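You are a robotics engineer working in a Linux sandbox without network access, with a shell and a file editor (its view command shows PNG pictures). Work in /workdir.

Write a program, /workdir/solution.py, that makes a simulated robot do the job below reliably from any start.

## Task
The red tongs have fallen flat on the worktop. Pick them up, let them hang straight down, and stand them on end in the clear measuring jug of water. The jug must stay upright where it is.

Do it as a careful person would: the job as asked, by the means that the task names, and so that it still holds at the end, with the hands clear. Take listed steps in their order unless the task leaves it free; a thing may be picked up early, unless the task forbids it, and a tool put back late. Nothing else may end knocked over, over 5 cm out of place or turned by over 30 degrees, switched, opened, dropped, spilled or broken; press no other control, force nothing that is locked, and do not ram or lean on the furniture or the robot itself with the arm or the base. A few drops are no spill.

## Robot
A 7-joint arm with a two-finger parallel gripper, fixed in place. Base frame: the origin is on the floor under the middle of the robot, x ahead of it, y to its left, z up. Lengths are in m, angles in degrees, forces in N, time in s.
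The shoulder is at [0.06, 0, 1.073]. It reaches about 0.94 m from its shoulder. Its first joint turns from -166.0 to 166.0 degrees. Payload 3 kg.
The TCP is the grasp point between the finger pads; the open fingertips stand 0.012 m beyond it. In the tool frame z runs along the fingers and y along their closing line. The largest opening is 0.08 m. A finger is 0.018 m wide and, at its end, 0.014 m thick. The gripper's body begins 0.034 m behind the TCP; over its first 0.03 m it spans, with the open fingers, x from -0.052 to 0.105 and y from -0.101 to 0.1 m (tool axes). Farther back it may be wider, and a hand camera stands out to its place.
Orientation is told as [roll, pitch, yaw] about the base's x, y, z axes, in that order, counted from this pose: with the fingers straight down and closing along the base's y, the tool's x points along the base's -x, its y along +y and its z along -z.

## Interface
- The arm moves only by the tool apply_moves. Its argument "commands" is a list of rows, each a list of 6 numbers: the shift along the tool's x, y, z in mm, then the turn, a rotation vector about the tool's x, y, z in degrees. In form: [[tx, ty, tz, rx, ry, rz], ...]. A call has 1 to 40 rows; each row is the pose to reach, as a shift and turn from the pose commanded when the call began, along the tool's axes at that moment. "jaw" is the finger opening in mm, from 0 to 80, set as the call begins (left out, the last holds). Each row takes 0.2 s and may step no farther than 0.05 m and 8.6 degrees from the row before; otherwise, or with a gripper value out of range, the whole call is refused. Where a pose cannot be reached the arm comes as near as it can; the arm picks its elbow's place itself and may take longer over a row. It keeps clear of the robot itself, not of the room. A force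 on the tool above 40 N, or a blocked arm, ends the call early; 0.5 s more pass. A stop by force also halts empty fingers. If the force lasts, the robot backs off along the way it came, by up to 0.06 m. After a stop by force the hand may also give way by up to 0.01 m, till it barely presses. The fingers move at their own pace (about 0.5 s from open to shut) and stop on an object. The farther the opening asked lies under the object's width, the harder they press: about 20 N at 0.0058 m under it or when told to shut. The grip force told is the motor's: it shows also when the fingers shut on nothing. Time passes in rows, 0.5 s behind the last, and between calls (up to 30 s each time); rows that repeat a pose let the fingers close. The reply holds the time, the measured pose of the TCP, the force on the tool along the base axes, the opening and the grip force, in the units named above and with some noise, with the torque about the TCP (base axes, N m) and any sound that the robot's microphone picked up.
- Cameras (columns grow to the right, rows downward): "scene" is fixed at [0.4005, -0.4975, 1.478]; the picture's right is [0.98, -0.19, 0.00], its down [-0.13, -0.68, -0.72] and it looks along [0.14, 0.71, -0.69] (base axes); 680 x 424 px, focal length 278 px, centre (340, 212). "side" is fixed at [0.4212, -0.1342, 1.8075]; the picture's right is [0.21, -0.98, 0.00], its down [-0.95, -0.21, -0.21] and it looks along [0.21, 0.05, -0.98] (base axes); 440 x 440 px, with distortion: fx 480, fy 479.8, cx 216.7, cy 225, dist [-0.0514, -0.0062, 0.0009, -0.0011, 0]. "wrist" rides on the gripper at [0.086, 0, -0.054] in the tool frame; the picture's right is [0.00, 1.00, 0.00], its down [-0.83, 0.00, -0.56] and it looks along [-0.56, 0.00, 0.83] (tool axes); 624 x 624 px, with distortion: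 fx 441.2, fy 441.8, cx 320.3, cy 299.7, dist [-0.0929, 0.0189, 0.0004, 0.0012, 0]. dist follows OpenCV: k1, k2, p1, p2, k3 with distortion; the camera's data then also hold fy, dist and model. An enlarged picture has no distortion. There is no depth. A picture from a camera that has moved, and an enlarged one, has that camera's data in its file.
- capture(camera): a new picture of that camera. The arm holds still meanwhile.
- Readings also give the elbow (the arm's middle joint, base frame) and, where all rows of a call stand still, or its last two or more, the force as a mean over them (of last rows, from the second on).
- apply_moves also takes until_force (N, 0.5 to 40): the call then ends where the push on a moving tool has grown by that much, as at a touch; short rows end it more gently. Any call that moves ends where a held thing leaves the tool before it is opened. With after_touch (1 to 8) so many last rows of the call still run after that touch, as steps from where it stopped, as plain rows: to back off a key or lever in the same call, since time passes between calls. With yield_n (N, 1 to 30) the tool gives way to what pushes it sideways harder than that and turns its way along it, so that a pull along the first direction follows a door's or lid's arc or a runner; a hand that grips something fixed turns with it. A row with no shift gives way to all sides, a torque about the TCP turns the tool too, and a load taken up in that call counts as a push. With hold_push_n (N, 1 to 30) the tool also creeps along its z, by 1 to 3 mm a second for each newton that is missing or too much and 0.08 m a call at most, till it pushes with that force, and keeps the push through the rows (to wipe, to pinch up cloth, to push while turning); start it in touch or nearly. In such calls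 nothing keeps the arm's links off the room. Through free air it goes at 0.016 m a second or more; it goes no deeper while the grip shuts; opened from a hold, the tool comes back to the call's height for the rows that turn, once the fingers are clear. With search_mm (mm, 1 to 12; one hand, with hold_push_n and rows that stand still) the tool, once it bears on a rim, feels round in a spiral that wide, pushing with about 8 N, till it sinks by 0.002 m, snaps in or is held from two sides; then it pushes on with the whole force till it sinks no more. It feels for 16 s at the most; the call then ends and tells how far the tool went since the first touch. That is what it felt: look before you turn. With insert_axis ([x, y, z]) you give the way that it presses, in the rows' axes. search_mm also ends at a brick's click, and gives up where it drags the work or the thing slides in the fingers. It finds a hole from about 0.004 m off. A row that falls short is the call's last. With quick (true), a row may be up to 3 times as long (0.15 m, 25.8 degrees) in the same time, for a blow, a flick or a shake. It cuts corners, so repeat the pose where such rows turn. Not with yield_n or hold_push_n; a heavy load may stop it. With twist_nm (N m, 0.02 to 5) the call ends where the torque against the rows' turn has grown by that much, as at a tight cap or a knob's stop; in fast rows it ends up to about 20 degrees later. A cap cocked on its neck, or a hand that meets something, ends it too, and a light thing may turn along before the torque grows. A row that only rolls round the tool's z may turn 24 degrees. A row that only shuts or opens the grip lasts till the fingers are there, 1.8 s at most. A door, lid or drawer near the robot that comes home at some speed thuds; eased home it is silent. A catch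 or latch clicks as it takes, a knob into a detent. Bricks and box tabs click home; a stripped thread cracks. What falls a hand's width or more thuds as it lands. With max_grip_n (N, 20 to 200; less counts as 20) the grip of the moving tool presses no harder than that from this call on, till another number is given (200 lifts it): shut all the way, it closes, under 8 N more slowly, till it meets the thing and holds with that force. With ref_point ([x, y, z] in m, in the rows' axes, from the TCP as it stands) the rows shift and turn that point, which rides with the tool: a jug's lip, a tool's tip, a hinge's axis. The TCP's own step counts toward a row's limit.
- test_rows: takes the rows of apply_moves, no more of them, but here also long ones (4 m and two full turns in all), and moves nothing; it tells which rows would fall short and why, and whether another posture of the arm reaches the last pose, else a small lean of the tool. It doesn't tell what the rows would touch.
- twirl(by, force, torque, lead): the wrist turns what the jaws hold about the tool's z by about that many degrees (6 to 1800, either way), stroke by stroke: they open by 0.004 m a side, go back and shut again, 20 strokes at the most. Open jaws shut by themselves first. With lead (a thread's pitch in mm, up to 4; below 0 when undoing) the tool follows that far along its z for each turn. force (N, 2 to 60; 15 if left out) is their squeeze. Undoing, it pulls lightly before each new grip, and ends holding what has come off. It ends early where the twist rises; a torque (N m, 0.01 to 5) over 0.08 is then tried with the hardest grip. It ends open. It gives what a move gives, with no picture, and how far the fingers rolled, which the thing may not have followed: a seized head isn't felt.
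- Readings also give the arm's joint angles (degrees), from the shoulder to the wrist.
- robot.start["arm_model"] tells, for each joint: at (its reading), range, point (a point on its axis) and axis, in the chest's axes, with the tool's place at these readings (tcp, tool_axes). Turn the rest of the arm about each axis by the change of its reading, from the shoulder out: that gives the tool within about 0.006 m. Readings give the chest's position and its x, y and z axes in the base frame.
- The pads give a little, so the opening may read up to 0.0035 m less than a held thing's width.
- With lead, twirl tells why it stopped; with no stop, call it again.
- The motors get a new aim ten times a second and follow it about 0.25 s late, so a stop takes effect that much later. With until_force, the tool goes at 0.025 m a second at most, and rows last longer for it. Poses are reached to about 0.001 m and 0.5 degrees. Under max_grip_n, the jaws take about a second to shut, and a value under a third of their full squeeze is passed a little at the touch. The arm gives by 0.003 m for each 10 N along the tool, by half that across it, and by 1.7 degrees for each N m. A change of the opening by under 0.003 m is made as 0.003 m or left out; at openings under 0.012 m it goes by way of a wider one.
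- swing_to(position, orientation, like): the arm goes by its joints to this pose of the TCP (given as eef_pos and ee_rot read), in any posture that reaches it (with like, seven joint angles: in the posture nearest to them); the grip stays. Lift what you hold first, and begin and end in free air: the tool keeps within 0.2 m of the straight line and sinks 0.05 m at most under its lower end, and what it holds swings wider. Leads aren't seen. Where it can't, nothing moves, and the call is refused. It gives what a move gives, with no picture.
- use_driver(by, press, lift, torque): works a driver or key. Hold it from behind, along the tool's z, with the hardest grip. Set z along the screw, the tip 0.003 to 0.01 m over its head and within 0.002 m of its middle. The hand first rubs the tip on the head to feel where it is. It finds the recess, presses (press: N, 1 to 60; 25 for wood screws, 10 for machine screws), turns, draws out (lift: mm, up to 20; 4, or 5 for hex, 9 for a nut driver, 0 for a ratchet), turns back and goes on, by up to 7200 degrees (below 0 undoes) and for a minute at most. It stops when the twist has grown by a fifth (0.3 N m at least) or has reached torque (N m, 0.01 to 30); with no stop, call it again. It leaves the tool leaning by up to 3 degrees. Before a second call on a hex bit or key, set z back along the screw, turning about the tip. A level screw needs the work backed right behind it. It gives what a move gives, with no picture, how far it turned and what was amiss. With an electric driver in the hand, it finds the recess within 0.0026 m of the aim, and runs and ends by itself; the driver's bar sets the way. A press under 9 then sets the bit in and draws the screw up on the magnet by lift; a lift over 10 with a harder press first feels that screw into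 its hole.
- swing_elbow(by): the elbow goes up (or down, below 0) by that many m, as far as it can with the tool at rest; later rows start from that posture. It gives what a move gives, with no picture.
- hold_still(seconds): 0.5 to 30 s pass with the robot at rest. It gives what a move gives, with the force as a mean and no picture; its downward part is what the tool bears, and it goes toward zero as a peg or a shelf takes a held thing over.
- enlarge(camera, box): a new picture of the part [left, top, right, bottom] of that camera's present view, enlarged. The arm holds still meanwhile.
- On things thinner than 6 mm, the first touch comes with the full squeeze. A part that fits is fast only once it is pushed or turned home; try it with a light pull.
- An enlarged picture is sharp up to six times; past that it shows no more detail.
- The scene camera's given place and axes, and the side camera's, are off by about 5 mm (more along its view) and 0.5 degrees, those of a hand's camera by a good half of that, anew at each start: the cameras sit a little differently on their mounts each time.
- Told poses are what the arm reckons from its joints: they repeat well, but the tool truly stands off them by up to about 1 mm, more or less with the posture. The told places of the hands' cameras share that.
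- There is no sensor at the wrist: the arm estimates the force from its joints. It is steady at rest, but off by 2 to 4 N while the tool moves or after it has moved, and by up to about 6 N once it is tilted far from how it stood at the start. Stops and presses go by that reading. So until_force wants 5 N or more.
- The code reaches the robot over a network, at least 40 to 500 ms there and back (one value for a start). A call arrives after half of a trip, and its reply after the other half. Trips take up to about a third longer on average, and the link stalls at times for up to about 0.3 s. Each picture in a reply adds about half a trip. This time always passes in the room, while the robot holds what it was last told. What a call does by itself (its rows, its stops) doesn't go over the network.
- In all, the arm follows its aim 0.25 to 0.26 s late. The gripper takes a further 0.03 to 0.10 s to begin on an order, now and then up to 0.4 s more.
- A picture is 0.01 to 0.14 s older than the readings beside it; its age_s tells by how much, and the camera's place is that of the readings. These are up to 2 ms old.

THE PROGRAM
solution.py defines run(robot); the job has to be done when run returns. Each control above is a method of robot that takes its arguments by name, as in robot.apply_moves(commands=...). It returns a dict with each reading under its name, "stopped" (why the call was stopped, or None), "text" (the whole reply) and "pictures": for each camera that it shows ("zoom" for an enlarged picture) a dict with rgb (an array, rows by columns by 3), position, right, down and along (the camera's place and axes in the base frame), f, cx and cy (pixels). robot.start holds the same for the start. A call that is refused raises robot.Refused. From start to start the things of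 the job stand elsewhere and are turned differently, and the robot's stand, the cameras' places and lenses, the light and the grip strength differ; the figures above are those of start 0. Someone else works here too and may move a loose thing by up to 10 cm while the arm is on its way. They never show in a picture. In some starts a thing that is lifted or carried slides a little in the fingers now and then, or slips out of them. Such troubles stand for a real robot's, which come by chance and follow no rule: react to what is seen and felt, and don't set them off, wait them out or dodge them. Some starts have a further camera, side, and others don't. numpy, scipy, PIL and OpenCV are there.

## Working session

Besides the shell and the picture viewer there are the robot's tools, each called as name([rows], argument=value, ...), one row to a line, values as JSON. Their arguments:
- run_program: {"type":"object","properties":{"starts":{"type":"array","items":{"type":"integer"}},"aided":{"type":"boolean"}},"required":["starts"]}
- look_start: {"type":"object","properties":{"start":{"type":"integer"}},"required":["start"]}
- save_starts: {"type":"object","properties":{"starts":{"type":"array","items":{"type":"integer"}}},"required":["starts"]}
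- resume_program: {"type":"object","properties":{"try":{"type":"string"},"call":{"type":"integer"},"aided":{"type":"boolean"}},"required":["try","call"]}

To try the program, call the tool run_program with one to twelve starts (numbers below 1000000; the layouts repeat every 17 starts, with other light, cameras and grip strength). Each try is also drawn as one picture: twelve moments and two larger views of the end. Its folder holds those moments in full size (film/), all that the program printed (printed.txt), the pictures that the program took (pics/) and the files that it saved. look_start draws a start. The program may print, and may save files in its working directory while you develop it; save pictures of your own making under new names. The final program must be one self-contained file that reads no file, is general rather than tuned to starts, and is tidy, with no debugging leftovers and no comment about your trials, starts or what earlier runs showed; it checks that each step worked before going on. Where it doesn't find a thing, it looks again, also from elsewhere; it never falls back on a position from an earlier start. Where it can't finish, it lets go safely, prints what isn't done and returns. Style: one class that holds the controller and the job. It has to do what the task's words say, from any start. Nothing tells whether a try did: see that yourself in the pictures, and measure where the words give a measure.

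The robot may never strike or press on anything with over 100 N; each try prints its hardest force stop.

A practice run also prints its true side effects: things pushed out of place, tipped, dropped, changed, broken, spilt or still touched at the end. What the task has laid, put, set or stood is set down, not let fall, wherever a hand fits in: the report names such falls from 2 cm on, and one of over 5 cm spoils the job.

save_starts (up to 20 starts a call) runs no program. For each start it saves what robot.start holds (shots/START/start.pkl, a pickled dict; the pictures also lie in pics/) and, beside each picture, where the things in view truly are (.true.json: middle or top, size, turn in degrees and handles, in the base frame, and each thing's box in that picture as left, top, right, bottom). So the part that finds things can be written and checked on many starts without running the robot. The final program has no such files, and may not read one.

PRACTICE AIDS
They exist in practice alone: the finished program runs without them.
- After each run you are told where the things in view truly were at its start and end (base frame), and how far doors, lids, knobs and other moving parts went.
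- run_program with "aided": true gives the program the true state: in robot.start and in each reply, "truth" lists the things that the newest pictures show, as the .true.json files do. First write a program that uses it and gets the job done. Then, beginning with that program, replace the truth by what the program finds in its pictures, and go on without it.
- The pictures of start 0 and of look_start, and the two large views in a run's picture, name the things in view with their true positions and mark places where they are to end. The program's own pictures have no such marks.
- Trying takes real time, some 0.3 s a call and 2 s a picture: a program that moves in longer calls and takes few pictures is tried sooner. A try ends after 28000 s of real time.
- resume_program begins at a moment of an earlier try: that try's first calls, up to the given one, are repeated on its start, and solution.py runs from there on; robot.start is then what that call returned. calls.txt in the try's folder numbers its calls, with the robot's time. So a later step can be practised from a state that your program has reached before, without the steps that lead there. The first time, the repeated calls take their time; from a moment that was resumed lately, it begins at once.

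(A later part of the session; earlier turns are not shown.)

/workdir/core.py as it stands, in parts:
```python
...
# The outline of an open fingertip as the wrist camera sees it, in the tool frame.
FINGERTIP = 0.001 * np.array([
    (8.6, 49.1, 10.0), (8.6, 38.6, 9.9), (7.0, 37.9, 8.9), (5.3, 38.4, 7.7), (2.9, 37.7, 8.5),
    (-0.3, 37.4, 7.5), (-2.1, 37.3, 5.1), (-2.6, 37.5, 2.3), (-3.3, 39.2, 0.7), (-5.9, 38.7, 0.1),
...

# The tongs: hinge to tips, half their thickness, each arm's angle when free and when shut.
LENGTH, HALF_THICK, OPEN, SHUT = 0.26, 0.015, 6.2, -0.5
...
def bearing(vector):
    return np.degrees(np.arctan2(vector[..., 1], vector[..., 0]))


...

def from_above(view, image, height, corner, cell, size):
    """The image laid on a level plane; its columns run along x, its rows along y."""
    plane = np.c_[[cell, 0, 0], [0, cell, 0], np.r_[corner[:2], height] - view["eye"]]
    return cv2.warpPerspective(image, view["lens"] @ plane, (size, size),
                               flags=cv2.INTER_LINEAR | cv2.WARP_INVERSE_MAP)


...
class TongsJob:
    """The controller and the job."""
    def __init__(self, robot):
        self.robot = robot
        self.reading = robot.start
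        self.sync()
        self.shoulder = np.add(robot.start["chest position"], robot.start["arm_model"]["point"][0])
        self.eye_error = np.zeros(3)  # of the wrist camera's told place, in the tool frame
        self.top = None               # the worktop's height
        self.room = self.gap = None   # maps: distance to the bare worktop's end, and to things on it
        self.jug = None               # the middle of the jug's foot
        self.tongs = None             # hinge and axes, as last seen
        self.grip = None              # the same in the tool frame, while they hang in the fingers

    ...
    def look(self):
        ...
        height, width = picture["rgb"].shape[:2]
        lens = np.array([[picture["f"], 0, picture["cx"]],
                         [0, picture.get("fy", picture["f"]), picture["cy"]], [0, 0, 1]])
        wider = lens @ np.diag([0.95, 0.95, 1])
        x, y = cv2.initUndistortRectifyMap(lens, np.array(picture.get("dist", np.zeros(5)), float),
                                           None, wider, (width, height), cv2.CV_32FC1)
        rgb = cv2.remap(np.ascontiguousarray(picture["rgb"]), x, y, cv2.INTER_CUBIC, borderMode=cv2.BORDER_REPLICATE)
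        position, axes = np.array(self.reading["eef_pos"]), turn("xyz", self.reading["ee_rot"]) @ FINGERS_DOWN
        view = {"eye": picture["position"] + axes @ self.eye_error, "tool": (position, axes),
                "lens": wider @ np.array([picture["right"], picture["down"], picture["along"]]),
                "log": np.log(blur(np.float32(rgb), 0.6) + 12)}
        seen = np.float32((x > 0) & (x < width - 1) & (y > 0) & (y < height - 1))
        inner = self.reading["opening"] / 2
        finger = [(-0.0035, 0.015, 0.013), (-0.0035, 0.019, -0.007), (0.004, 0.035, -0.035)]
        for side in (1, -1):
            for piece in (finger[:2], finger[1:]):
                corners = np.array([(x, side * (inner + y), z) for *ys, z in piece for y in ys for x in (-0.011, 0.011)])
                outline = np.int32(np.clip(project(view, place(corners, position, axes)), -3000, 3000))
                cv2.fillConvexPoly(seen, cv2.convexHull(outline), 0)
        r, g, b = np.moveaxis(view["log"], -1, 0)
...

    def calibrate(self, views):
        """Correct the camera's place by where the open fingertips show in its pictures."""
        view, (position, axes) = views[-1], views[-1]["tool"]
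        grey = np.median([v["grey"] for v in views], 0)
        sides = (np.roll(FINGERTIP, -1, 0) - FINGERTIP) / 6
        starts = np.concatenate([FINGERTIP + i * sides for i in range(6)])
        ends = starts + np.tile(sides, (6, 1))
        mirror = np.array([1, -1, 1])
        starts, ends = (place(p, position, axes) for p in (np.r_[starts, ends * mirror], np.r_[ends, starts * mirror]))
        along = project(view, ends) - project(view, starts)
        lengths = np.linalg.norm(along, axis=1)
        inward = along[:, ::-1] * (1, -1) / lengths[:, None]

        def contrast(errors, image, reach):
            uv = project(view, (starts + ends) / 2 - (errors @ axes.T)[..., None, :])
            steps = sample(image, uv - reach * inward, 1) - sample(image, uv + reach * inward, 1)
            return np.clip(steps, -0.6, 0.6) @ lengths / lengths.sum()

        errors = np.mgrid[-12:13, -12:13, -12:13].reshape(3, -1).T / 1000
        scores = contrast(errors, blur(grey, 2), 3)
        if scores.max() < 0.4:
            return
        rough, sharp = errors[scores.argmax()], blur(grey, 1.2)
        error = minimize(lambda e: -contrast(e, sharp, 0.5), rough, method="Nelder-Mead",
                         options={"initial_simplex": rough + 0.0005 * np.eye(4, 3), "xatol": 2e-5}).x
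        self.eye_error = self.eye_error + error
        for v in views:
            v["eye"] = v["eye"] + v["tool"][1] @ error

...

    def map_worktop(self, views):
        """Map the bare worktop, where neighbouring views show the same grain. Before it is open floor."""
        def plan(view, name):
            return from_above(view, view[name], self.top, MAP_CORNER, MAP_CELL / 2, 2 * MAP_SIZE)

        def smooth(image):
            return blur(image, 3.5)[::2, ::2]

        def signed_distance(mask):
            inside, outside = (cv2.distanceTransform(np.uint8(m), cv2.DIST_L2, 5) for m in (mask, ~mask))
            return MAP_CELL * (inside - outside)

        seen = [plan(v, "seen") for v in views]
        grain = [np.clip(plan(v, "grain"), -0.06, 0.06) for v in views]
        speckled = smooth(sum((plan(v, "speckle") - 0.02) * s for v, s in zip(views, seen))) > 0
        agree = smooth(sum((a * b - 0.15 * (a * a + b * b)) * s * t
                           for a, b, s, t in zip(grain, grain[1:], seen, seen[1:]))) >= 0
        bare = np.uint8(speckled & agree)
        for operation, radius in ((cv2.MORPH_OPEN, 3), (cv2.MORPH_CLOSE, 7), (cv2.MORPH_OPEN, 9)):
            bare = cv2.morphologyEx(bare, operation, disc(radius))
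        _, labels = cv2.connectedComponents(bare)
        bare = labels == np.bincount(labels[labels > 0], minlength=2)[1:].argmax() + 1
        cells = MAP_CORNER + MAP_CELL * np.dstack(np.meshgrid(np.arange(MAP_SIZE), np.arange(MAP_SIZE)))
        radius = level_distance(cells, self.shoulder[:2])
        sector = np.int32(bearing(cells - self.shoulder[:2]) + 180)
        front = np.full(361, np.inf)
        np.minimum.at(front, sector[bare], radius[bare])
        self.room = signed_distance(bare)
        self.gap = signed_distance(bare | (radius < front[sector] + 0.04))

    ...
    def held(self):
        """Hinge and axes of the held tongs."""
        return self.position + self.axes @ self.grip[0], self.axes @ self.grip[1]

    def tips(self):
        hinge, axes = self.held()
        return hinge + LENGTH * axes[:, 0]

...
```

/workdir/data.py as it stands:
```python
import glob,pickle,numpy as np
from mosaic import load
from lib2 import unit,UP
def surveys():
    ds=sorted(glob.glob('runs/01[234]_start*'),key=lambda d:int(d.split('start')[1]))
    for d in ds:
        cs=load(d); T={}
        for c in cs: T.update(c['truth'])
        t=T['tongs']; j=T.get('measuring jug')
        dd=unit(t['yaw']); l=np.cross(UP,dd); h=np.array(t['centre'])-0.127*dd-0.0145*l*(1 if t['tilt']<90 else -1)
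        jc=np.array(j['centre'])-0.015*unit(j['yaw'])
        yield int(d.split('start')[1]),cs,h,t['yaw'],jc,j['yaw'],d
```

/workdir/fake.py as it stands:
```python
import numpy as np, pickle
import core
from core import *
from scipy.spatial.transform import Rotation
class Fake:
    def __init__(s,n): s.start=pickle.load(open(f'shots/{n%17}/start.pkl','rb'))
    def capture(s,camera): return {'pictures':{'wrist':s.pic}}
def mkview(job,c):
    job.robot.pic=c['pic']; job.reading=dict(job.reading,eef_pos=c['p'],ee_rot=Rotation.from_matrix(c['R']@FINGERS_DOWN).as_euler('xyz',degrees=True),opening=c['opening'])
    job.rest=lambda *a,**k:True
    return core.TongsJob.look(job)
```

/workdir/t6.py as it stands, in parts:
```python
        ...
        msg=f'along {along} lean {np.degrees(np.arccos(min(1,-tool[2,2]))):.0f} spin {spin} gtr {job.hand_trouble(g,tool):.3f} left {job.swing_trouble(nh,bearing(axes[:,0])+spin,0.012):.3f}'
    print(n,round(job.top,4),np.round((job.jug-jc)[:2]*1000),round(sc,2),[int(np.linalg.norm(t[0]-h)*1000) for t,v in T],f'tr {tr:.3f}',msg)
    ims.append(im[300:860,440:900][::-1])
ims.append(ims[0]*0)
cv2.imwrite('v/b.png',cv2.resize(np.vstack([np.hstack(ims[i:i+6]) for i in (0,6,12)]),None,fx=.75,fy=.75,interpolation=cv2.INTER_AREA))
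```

View /workdir/v/b.png

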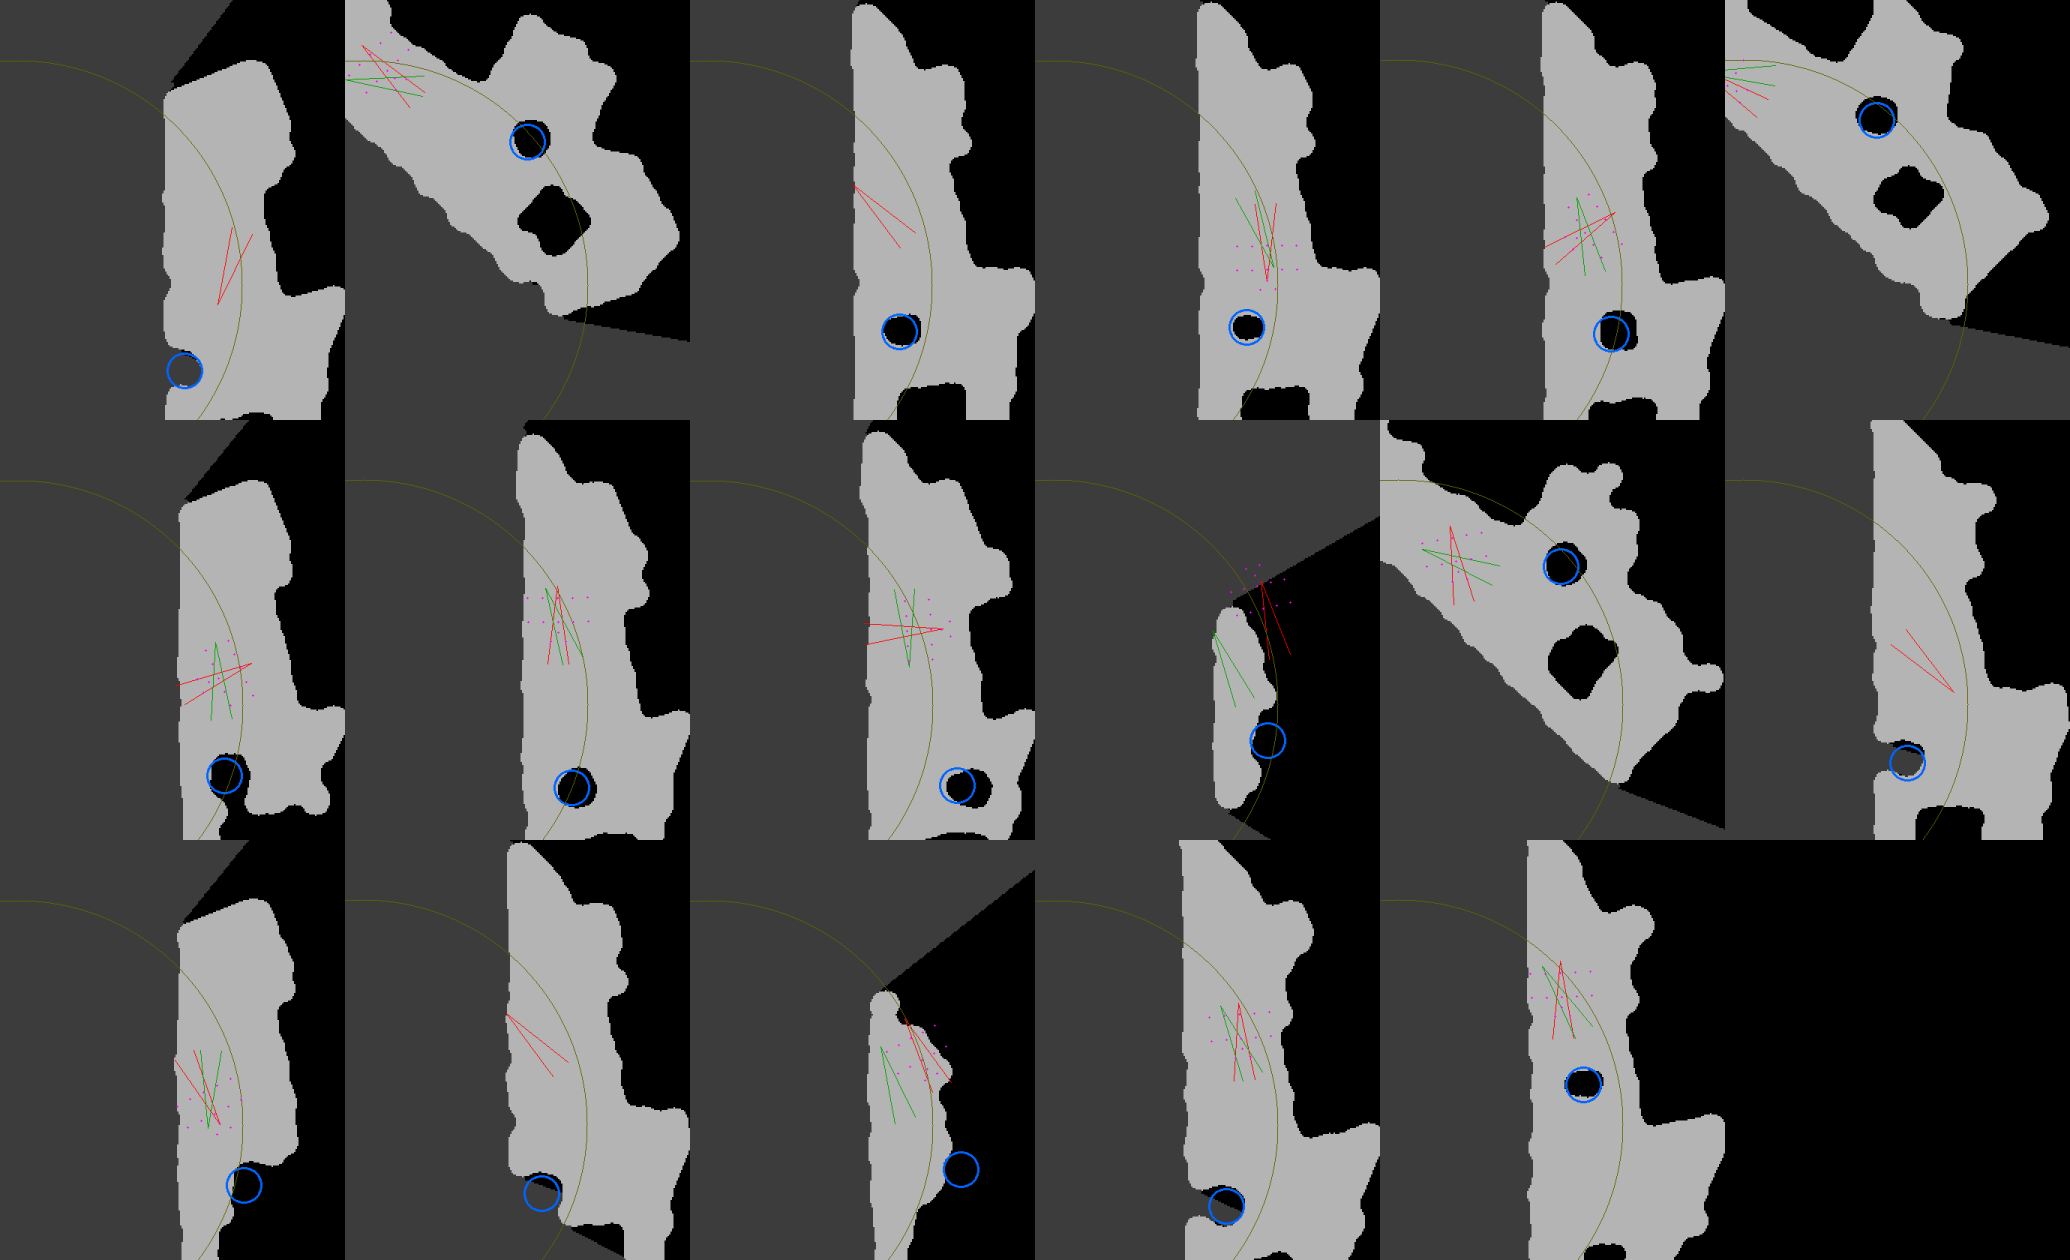

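```bash
cd /workdir && python3 - <<'E'
s=open('core.py').read()
s=s.replace('''        self.eye_error = np.zeros(3)  # of the wrist camera's told place, in the tool frame
''','''        self.mount = []               # corrections of the wrist camera's told pose
''')
s=s.replace('''def from_above(''','''def remounted(view, shift, twist):
    """The view with its camera shifted, and turned about the TCP (both in tool axes)."""
    position, axes = view["tool"]
    spin = Rotation.from_rotvec(axes @ twist, degrees=True).as_matrix()
    return dict(view, eye=position + spin @ (view["eye"] - position) + axes @ shift, lens=view["lens"] @ spin.T)


def from_above(''')
s=s.replace('''picture["position"] + axes @ self.eye_error, "tool"''','''np.array(picture["position"]), "tool"''')
s=s.replace('''        seen = np.float32((x > 0)''','''        for correction in self.mount:
            view = remounted(view, *correction)
        seen = np.float32((x > 0)''')
s=s.replace('''    def calibrate(self, views):''','''    def correct_mount(self, views, shift, twist):
        self.mount.append((shift, twist))
        views[:] = [remounted(view, shift, twist) for view in views]

    def calibrate(self, views):''')
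a=s.index('        self.eye_error = self.eye_error + error'); b=s.index('    def map_worktop')
s=s[:a]+'''        self.correct_mount(views, error, np.zeros(3))

    def measure_height(self, views):
        """Find the worktop's height and the camera's tilt for which neighbouring views agree best."""
        pairs = sorted(zip(views, views[1:]), key=lambda pair: -min(v["speckle"].mean() for v in pair))[:3]

        def agreement(height, twist):
            total = 0
            for a, b in pairs:
                corner = (a["eye"] + b["eye"]) / 2 - 0.27
                plans = (from_above(remounted(v, np.zeros(3), twist), v["grain"], height, corner, 0.002, 270) for v in (a, b))
                total += float(np.vdot(*(np.clip(plan, -0.1, 0.1) for plan in plans)))
            return total

        rough = max(self.shoulder[2] + np.arange(-0.4, 0.0, 0.003), key=lambda height: agreement(height, np.zeros(3)))
        best = minimize(lambda x: -agreement(rough + x[0] / 100, x[1:]), np.zeros(4), method="Nelder-Mead",
                        options={"initial_simplex": 0.3 * np.eye(5, 4), "xatol": 0.01, "fatol": 1}).x
        self.top = rough + best[0] / 100
        self.correct_mount(views, np.zeros(3), best[1:])

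'''+s[b:]
open('core.py','w').write(s)
E
sed -i "s/print(n,round(job.top,4),/print(n,round(job.top,4),np.round(job.mount[-1][1],2),round(t1-t0,1),/; s/fx=.75,fy=.75/fx=.55,fy=.55/" t6.py;  python3 t6.py | cut -c1-110
```

```text
0 0.8981 [-0.17 -0.13  0.08] 1.9 [-1.  0.] 0.72 [2, 2, 2] tr 0.000 
1 0.8991 [-0.25  0.17 -0.02] 1.3 [1. 0.] 0.79 [2, 1, 1] tr 0.137 along 0.08 lean 0 spin 40.0 gtr 0.000 left 0.
2 0.8999 [-0.15 -0.17  0.11] 1.2 [-0.  1.] 0.78 [1, 0, 0] tr 0.000 
3 0.8981 [ 0.28  0.04 -0.02] 1.3 [1. 1.] 0.74 [2, 2, 2] tr 0.143 along 0.08 lean 0 spin 20.0 gtr 0.000 left 0.
4 0.8981 [-0.04 -0.06 -0.15] 1.2 [ 2. -0.] 0.66 [2, 2, 2] tr 0.015 along 0.08 lean 0 spin 70.0 gtr 0.000 left 
5 0.8988 [ 0.01 -0.1   0.29] 1.6 [-0.  2.] 0.73 [3, 2, 2] tr 0.137 along 0.08 lean 0 spin 30.0 gtr 0.000 left 
6 0.8983 [-0.01 -0.19  0.39] 1.2 [ 0. -0.] 0.77 [2, 2, 2] tr 0.040 along 0.08 lean 0 spin 70.0 gtr 0.000 left 
7 0.8981 [ 0.13 -0.05  0.02] 1.2 [1. 0.] 0.79 [2, 1, 1] tr 0.051 along 0.08 lean 0 spin 20.0 gtr 0.000 left 0.
8 0.8976 [ 0.05  0.1  -0.15] 1.7 [3. 1.] 0.67 [3, 3, 2] tr 0.120 along 0.08 lean 0 spin -90.0 gtr 0.000 left 0
9 0.9002 [-0.3  -0.36 -0.45] 1.8 [-1. -2.] 0.75 [1, 1, 1] tr 0.107 along 0.11 lean 0 spin 0.0 gtr 0.000 left 0
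10 0.8977 [0.39 0.17 0.19] 1.8 [-0.  1.] 0.81 [2] tr 0.079 along 0.08 lean 0 spin 60.0 gtr 0.000 left 0.000
11 0.8983 [0.   0.49 0.14] 1.7 [1. 0.] 0.78 [2, 1, 1] tr 0.000 
12 0.8992 [ 0.23 -0.1   0.34] 1.8 [-1.  0.] 0.61 [2, 1, 1] tr 0.015 along 0.08 lean 0 spin -30.0 gtr 0.000 lef
13 0.8989 [-0.12 -0.12 -0.14] 1.5 [-0.  1.] 0.79 [1, 1, 1] tr 0.000 
14 0.8997 [0.15 0.06 0.45] 1.8 [ 3. -1.] 0.53 [1, 1, 1] tr 0.069 along 0.08 lean 0 spin 0.0 gtr 0.000 left 0.0
15 0.8983 [-0.3   0.15 -0.03] 1.4 [-1. -1.] 0.77 [2, 1, 1] tr 0.039 along 0.08 lean 0 spin 20.0 gtr 0.000 left
16 0.899 [ 0.08  0.36 -0.28] 1.6 [1. 0.] 0.72 [2, 2, 2] tr 0.124 along 0.08 lean 0 spin 30.0 gtr 0.000 left 0.
```

View /workdir/v/b.png

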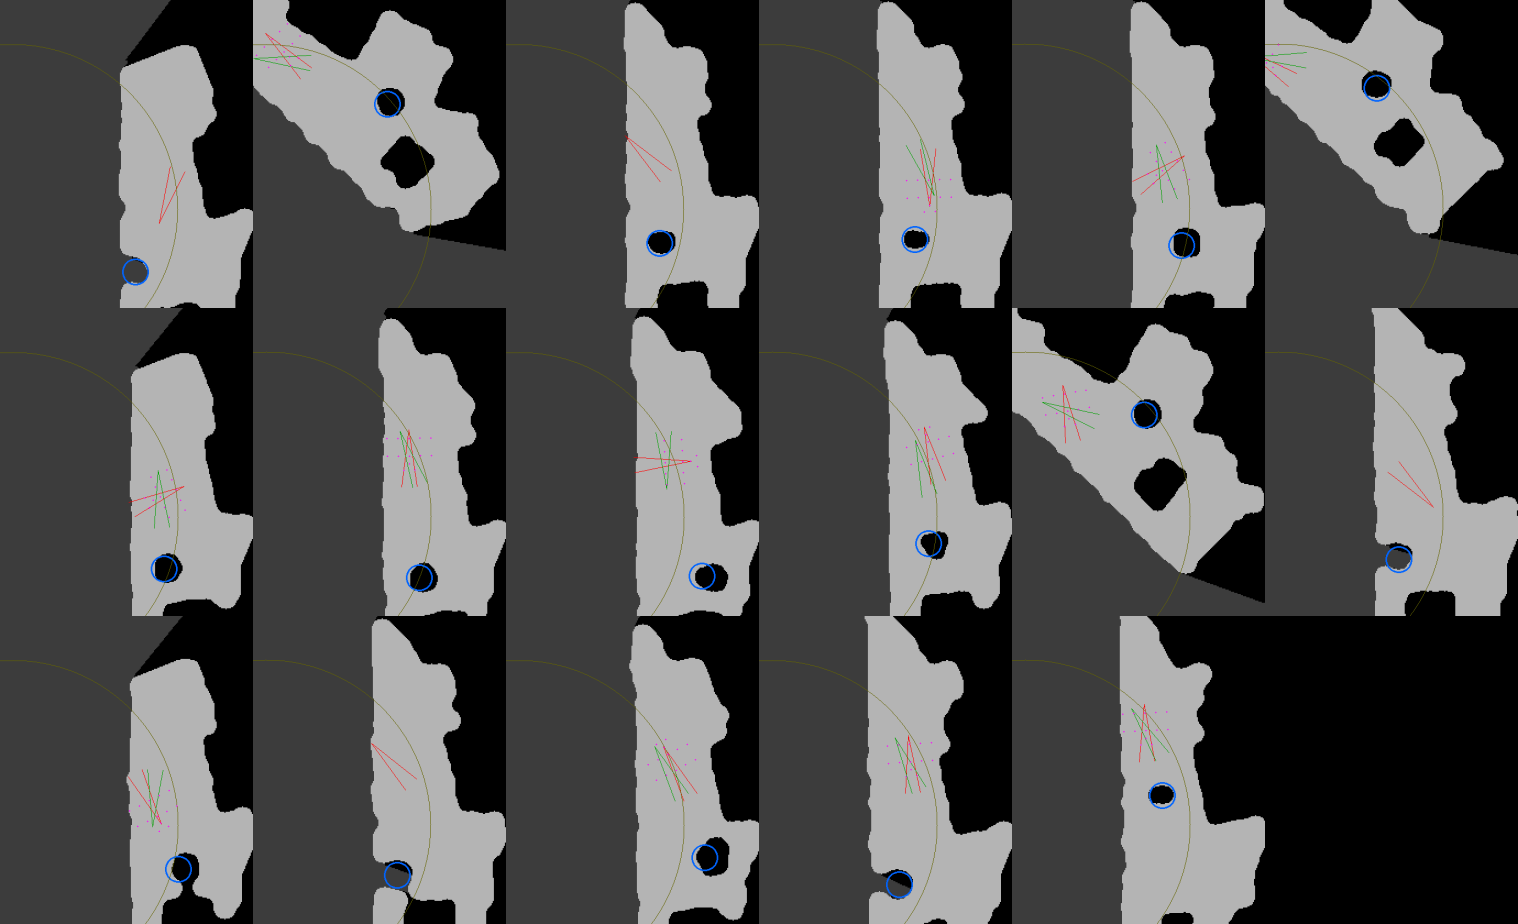

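```bash
cd /workdir && python3 - <<'E'
import re,numpy as np
s=open('core.py').read()
a=s.index('FINGERTIP = '); b=s.index('# The tongs: hinge to tips')
ns={'np':np}; exec(s[a:b],ns); F=ns['FINGERTIP']*1000+[0.7,0,-1.1]
rows=[f'({x:.1f}, {y:.1f}, {z:.1f})' for x,y,z in F]
s=s[:a]+'FINGERTIP = 0.001 * np.array([\n'+',\n'.join('    '+', '.join(rows[i:i+5]) for i in range(0,14,5))+'])\n\n'+s[b:]
open('core.py','w').write(s)
E
cat > debug.py <<'E'


# ---- development logging
import pickle, time, traceback
_log=open('log.txt','w'); _views=[]; _depth=[0]
def L(*a): _log.write('  '*_depth[0]+' '.join(str(x) for x in a)+'\n'); _log.flush()
def _f(x,n=3): return '['+' '.join(f'{v:.{n}f}' for v in np.ravel(x))+']'
class _Proxy:
    def __init__(s,r): s._r=r; s.start=r.start; s.Refused=r.Refused; s.truth={}; s.n=0; s.note(r.start)
    def note(s,r):
        for t in r.get('truth') or []:
            if 'centre' in t and t['name'] in('tongs','measuring jug'):
                o=s.truth.get(t['name'])
                if o and t['name']!='tongs' and np.linalg.norm(np.subtract(o['centre'],t['centre']))>0.0015: L('!!JUG moved',o['centre'],t['centre'],t['tilt'])
                s.truth[t['name']]=t
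    def __getattr__(s,k):
        f=getattr(s._r,k)
        def g(**kw):
            s.n+=1
            try: r=f(**kw)
            except s.Refused as e: L('!!REFUSED',k,e); raise
            s.note(r)
            if r.get('stopped'): L('!!STOP',s.n,k,r['stopped'][:90],_f(r['eef_pos']),'F',_f(r['contact_force'],1),'o',r['opening'],kw.get('until_force'))
            return r
        return g
def _state(j):
    r=j.reading; t=j.robot.truth.get('tongs')
    return f"#{j.robot.n} t{r['clock']:.0f} o{1000*r['opening']:.1f} g{r['grip_force']:.0f} p{_f(r['eef_pos'])} q{_f(np.array(r['joint angles'])[[2,3,4,6]],0)}"+(f" T{_f(t['centre'])} y{t['yaw']:.0f} tl{t['tilt']} z{t['foot_top_z'][0]}" if t else '')
def _pose(p): return 'None' if p is None else f"h{_f(p[0],4)} e1{_f(p[1][:,0],2)} e3z{p[1][2,2]:.2f} yaw{bearing(p[1][:,0]):.1f}"
def _wrap(name,extra=None):
    f=getattr(TongsJob,name)
    def g(j,*a,**k):
        _depth[0]+=1
        try: r=f(j,*a,**k)
        finally: _depth[0]-=1
        L(name,r if isinstance(r,(bool,np.bool_,type(None))) else '',extra(j,r) if extra else '',_state(j)); return r
    setattr(TongsJob,name,g)
def _grip(j,r):
    if j.grip is None: return ''
    h,A=j.grip; return f"a{np.degrees(np.arctan2(A[2,0],-A[0,0])):.1f} s{-1000*h@A[:,0]:.1f} off{-1000*h@A[:,2]:.1f} y{1000*h[1]:.1f} side{np.degrees(A[1,0]):.1f} tips{_f(j.tips())} tilt{np.degrees(np.arccos(min(1,-j.held()[1][2,0]))):.1f}"
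_wrap('survey',lambda j,r:f"top{j.top} jug{j.jug}")
for n in('find_tongs','tongs_stayed'): _wrap(n,lambda j,r:_pose(j.tongs))
_wrap('measure_grip',_grip); _wrap('jug_stayed',lambda j,r:_f(j.jug))
_wrap('plan_shift',lambda j,r:f"along{r[0]} tz{r[1][2,2]:.2f} to{_f(r[2])} spin{r[3]}")
for n in('reach_down','shift_tongs','raise_tongs','turn_hand','hang_straight','carry_to','lower_into_jug','stand_in_jug','let_go','back_off','set_jaw','topple','take_upright','lay_down','touch_floor'):
    if hasattr(TongsJob,n): _wrap(n)
_fit=fit_tongs
def fit_tongs(*a):
    r=_fit(*a); L(f'fit {r[2]:.2f} e1z{r[1][2,0]:.2f} e3z{r[1][2,2]:.2f}'); return r
_spot=TongsJob.spot_jug
def _sj(j,*a):
    r=_spot(j,*a)
    if r[1]>0.45 or a[2]<0.2: L('jug?',_f(r[0][:2]),round(float(r[1]),2))
    return r
TongsJob.spot_jug=_sj
_follow=TongsJob.follow
def _fo(j,poses,*a,**k):
    r=_follow(j,poses,*a,**k)
    if not r and not j.reading['stopped']: L('!!SHORT',_f(poses[-1][0]),_state(j),j.reading['joint angles'],[l for l in j.reading['text'].split('\n') if 'row' in l])
    return r
TongsJob.follow=_fo
_look=TongsJob.look
def _lk(j):
    v=_look(j); _views.append(dict(n=j.robot.n,reading={k:j.reading[k] for k in('eef_pos','ee_rot','opening','grip_force')},mount=list(j.mount),top=j.top,jug=j.jug,truth=dict(j.robot.truth)))
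    pickle.dump(_views,open('views.pkl','wb')); return v
TongsJob.look=_lk
def run(robot):
    try: TongsJob(_Proxy(robot)).run()
    except Exception: L(traceback.format_exc()); raise
E
cat core.py debug.py > solution.py
```

```text
(no output)
```

run_program(starts=[2,7], aided=true)

```text
start 2: the program ran to its end; ended at 249 s after 201 calls; force stops 0; side effects: tongs on the floor; picture: runs/015_start2/film.png
truly, at the start (base frame, m): tongs middle [0.642, 0.253, 0.915], turned -45.0 degrees; measuring jug middle [0.685, -0.151, 0.972], turned 154.0 degrees
truly, at the end (base frame, m): tongs middle [0.272, -0.079, 0.015], turned -102.0 degrees; pepper bowl middle [0.937, 0.142, 0.937], turned -90.0 degrees; stock cube middle [0.929, 0.205, 0.923], turned -90.0 degrees; red pepper half middle [0.946, 0.265, 0.934], turned -87.0 degrees; paprika bowl middle [0.996, 0.207, 0.937], turned -90.0 degrees; oil bowl middle [1.017, 0.105, 0.937], turned -90.0 degrees; yellow pepper half middle [1.007, 0.299, 0.933], turned -162.0 degrees; chopping board middle [0.998, 0.25, 0.909], turned -78.0 degrees; tomato middle [0.972, 0.379, 0.941]; spring onion middle [0.997, 0.33, 0.922], turned -152.0 degrees; spring onion middle [0.985, 0.344, 0.922], turned -159.0 degrees; spring onion middle [0.981, 0.367, 0.923], turned -162.0 degrees; salt bowl middle [1.077, 0.177, 0.937], turned -90.0 degrees; green pepper half middle [1.067, 0.255, 0.936], turned -148.0 degrees
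truly, parts that move: kitchen scale tare button slides from 0 (shut) to 2 (open) mm: -0 at the start, -0 to -0 on the way, -0 at the end; dial turns from 0 (shut) to 355 (open) degrees: 0 at the start, 0 to 0 on the way, 0 at the end
Not done: I have lost sight of the tongs or the jug.

start 7: the program ran to its end; ended at 194 s after 133 calls; force stops 0; side effects: none; picture: runs/015_start7/film.png
truly, at the start (base frame, m): tongs middle [0.725, 0.27, 0.915], turned -89.0 degrees
truly, at the end (base frame, m): tongs middle [0.655, 0.17, 1.035], turned -71.0 degrees
odd pose
```

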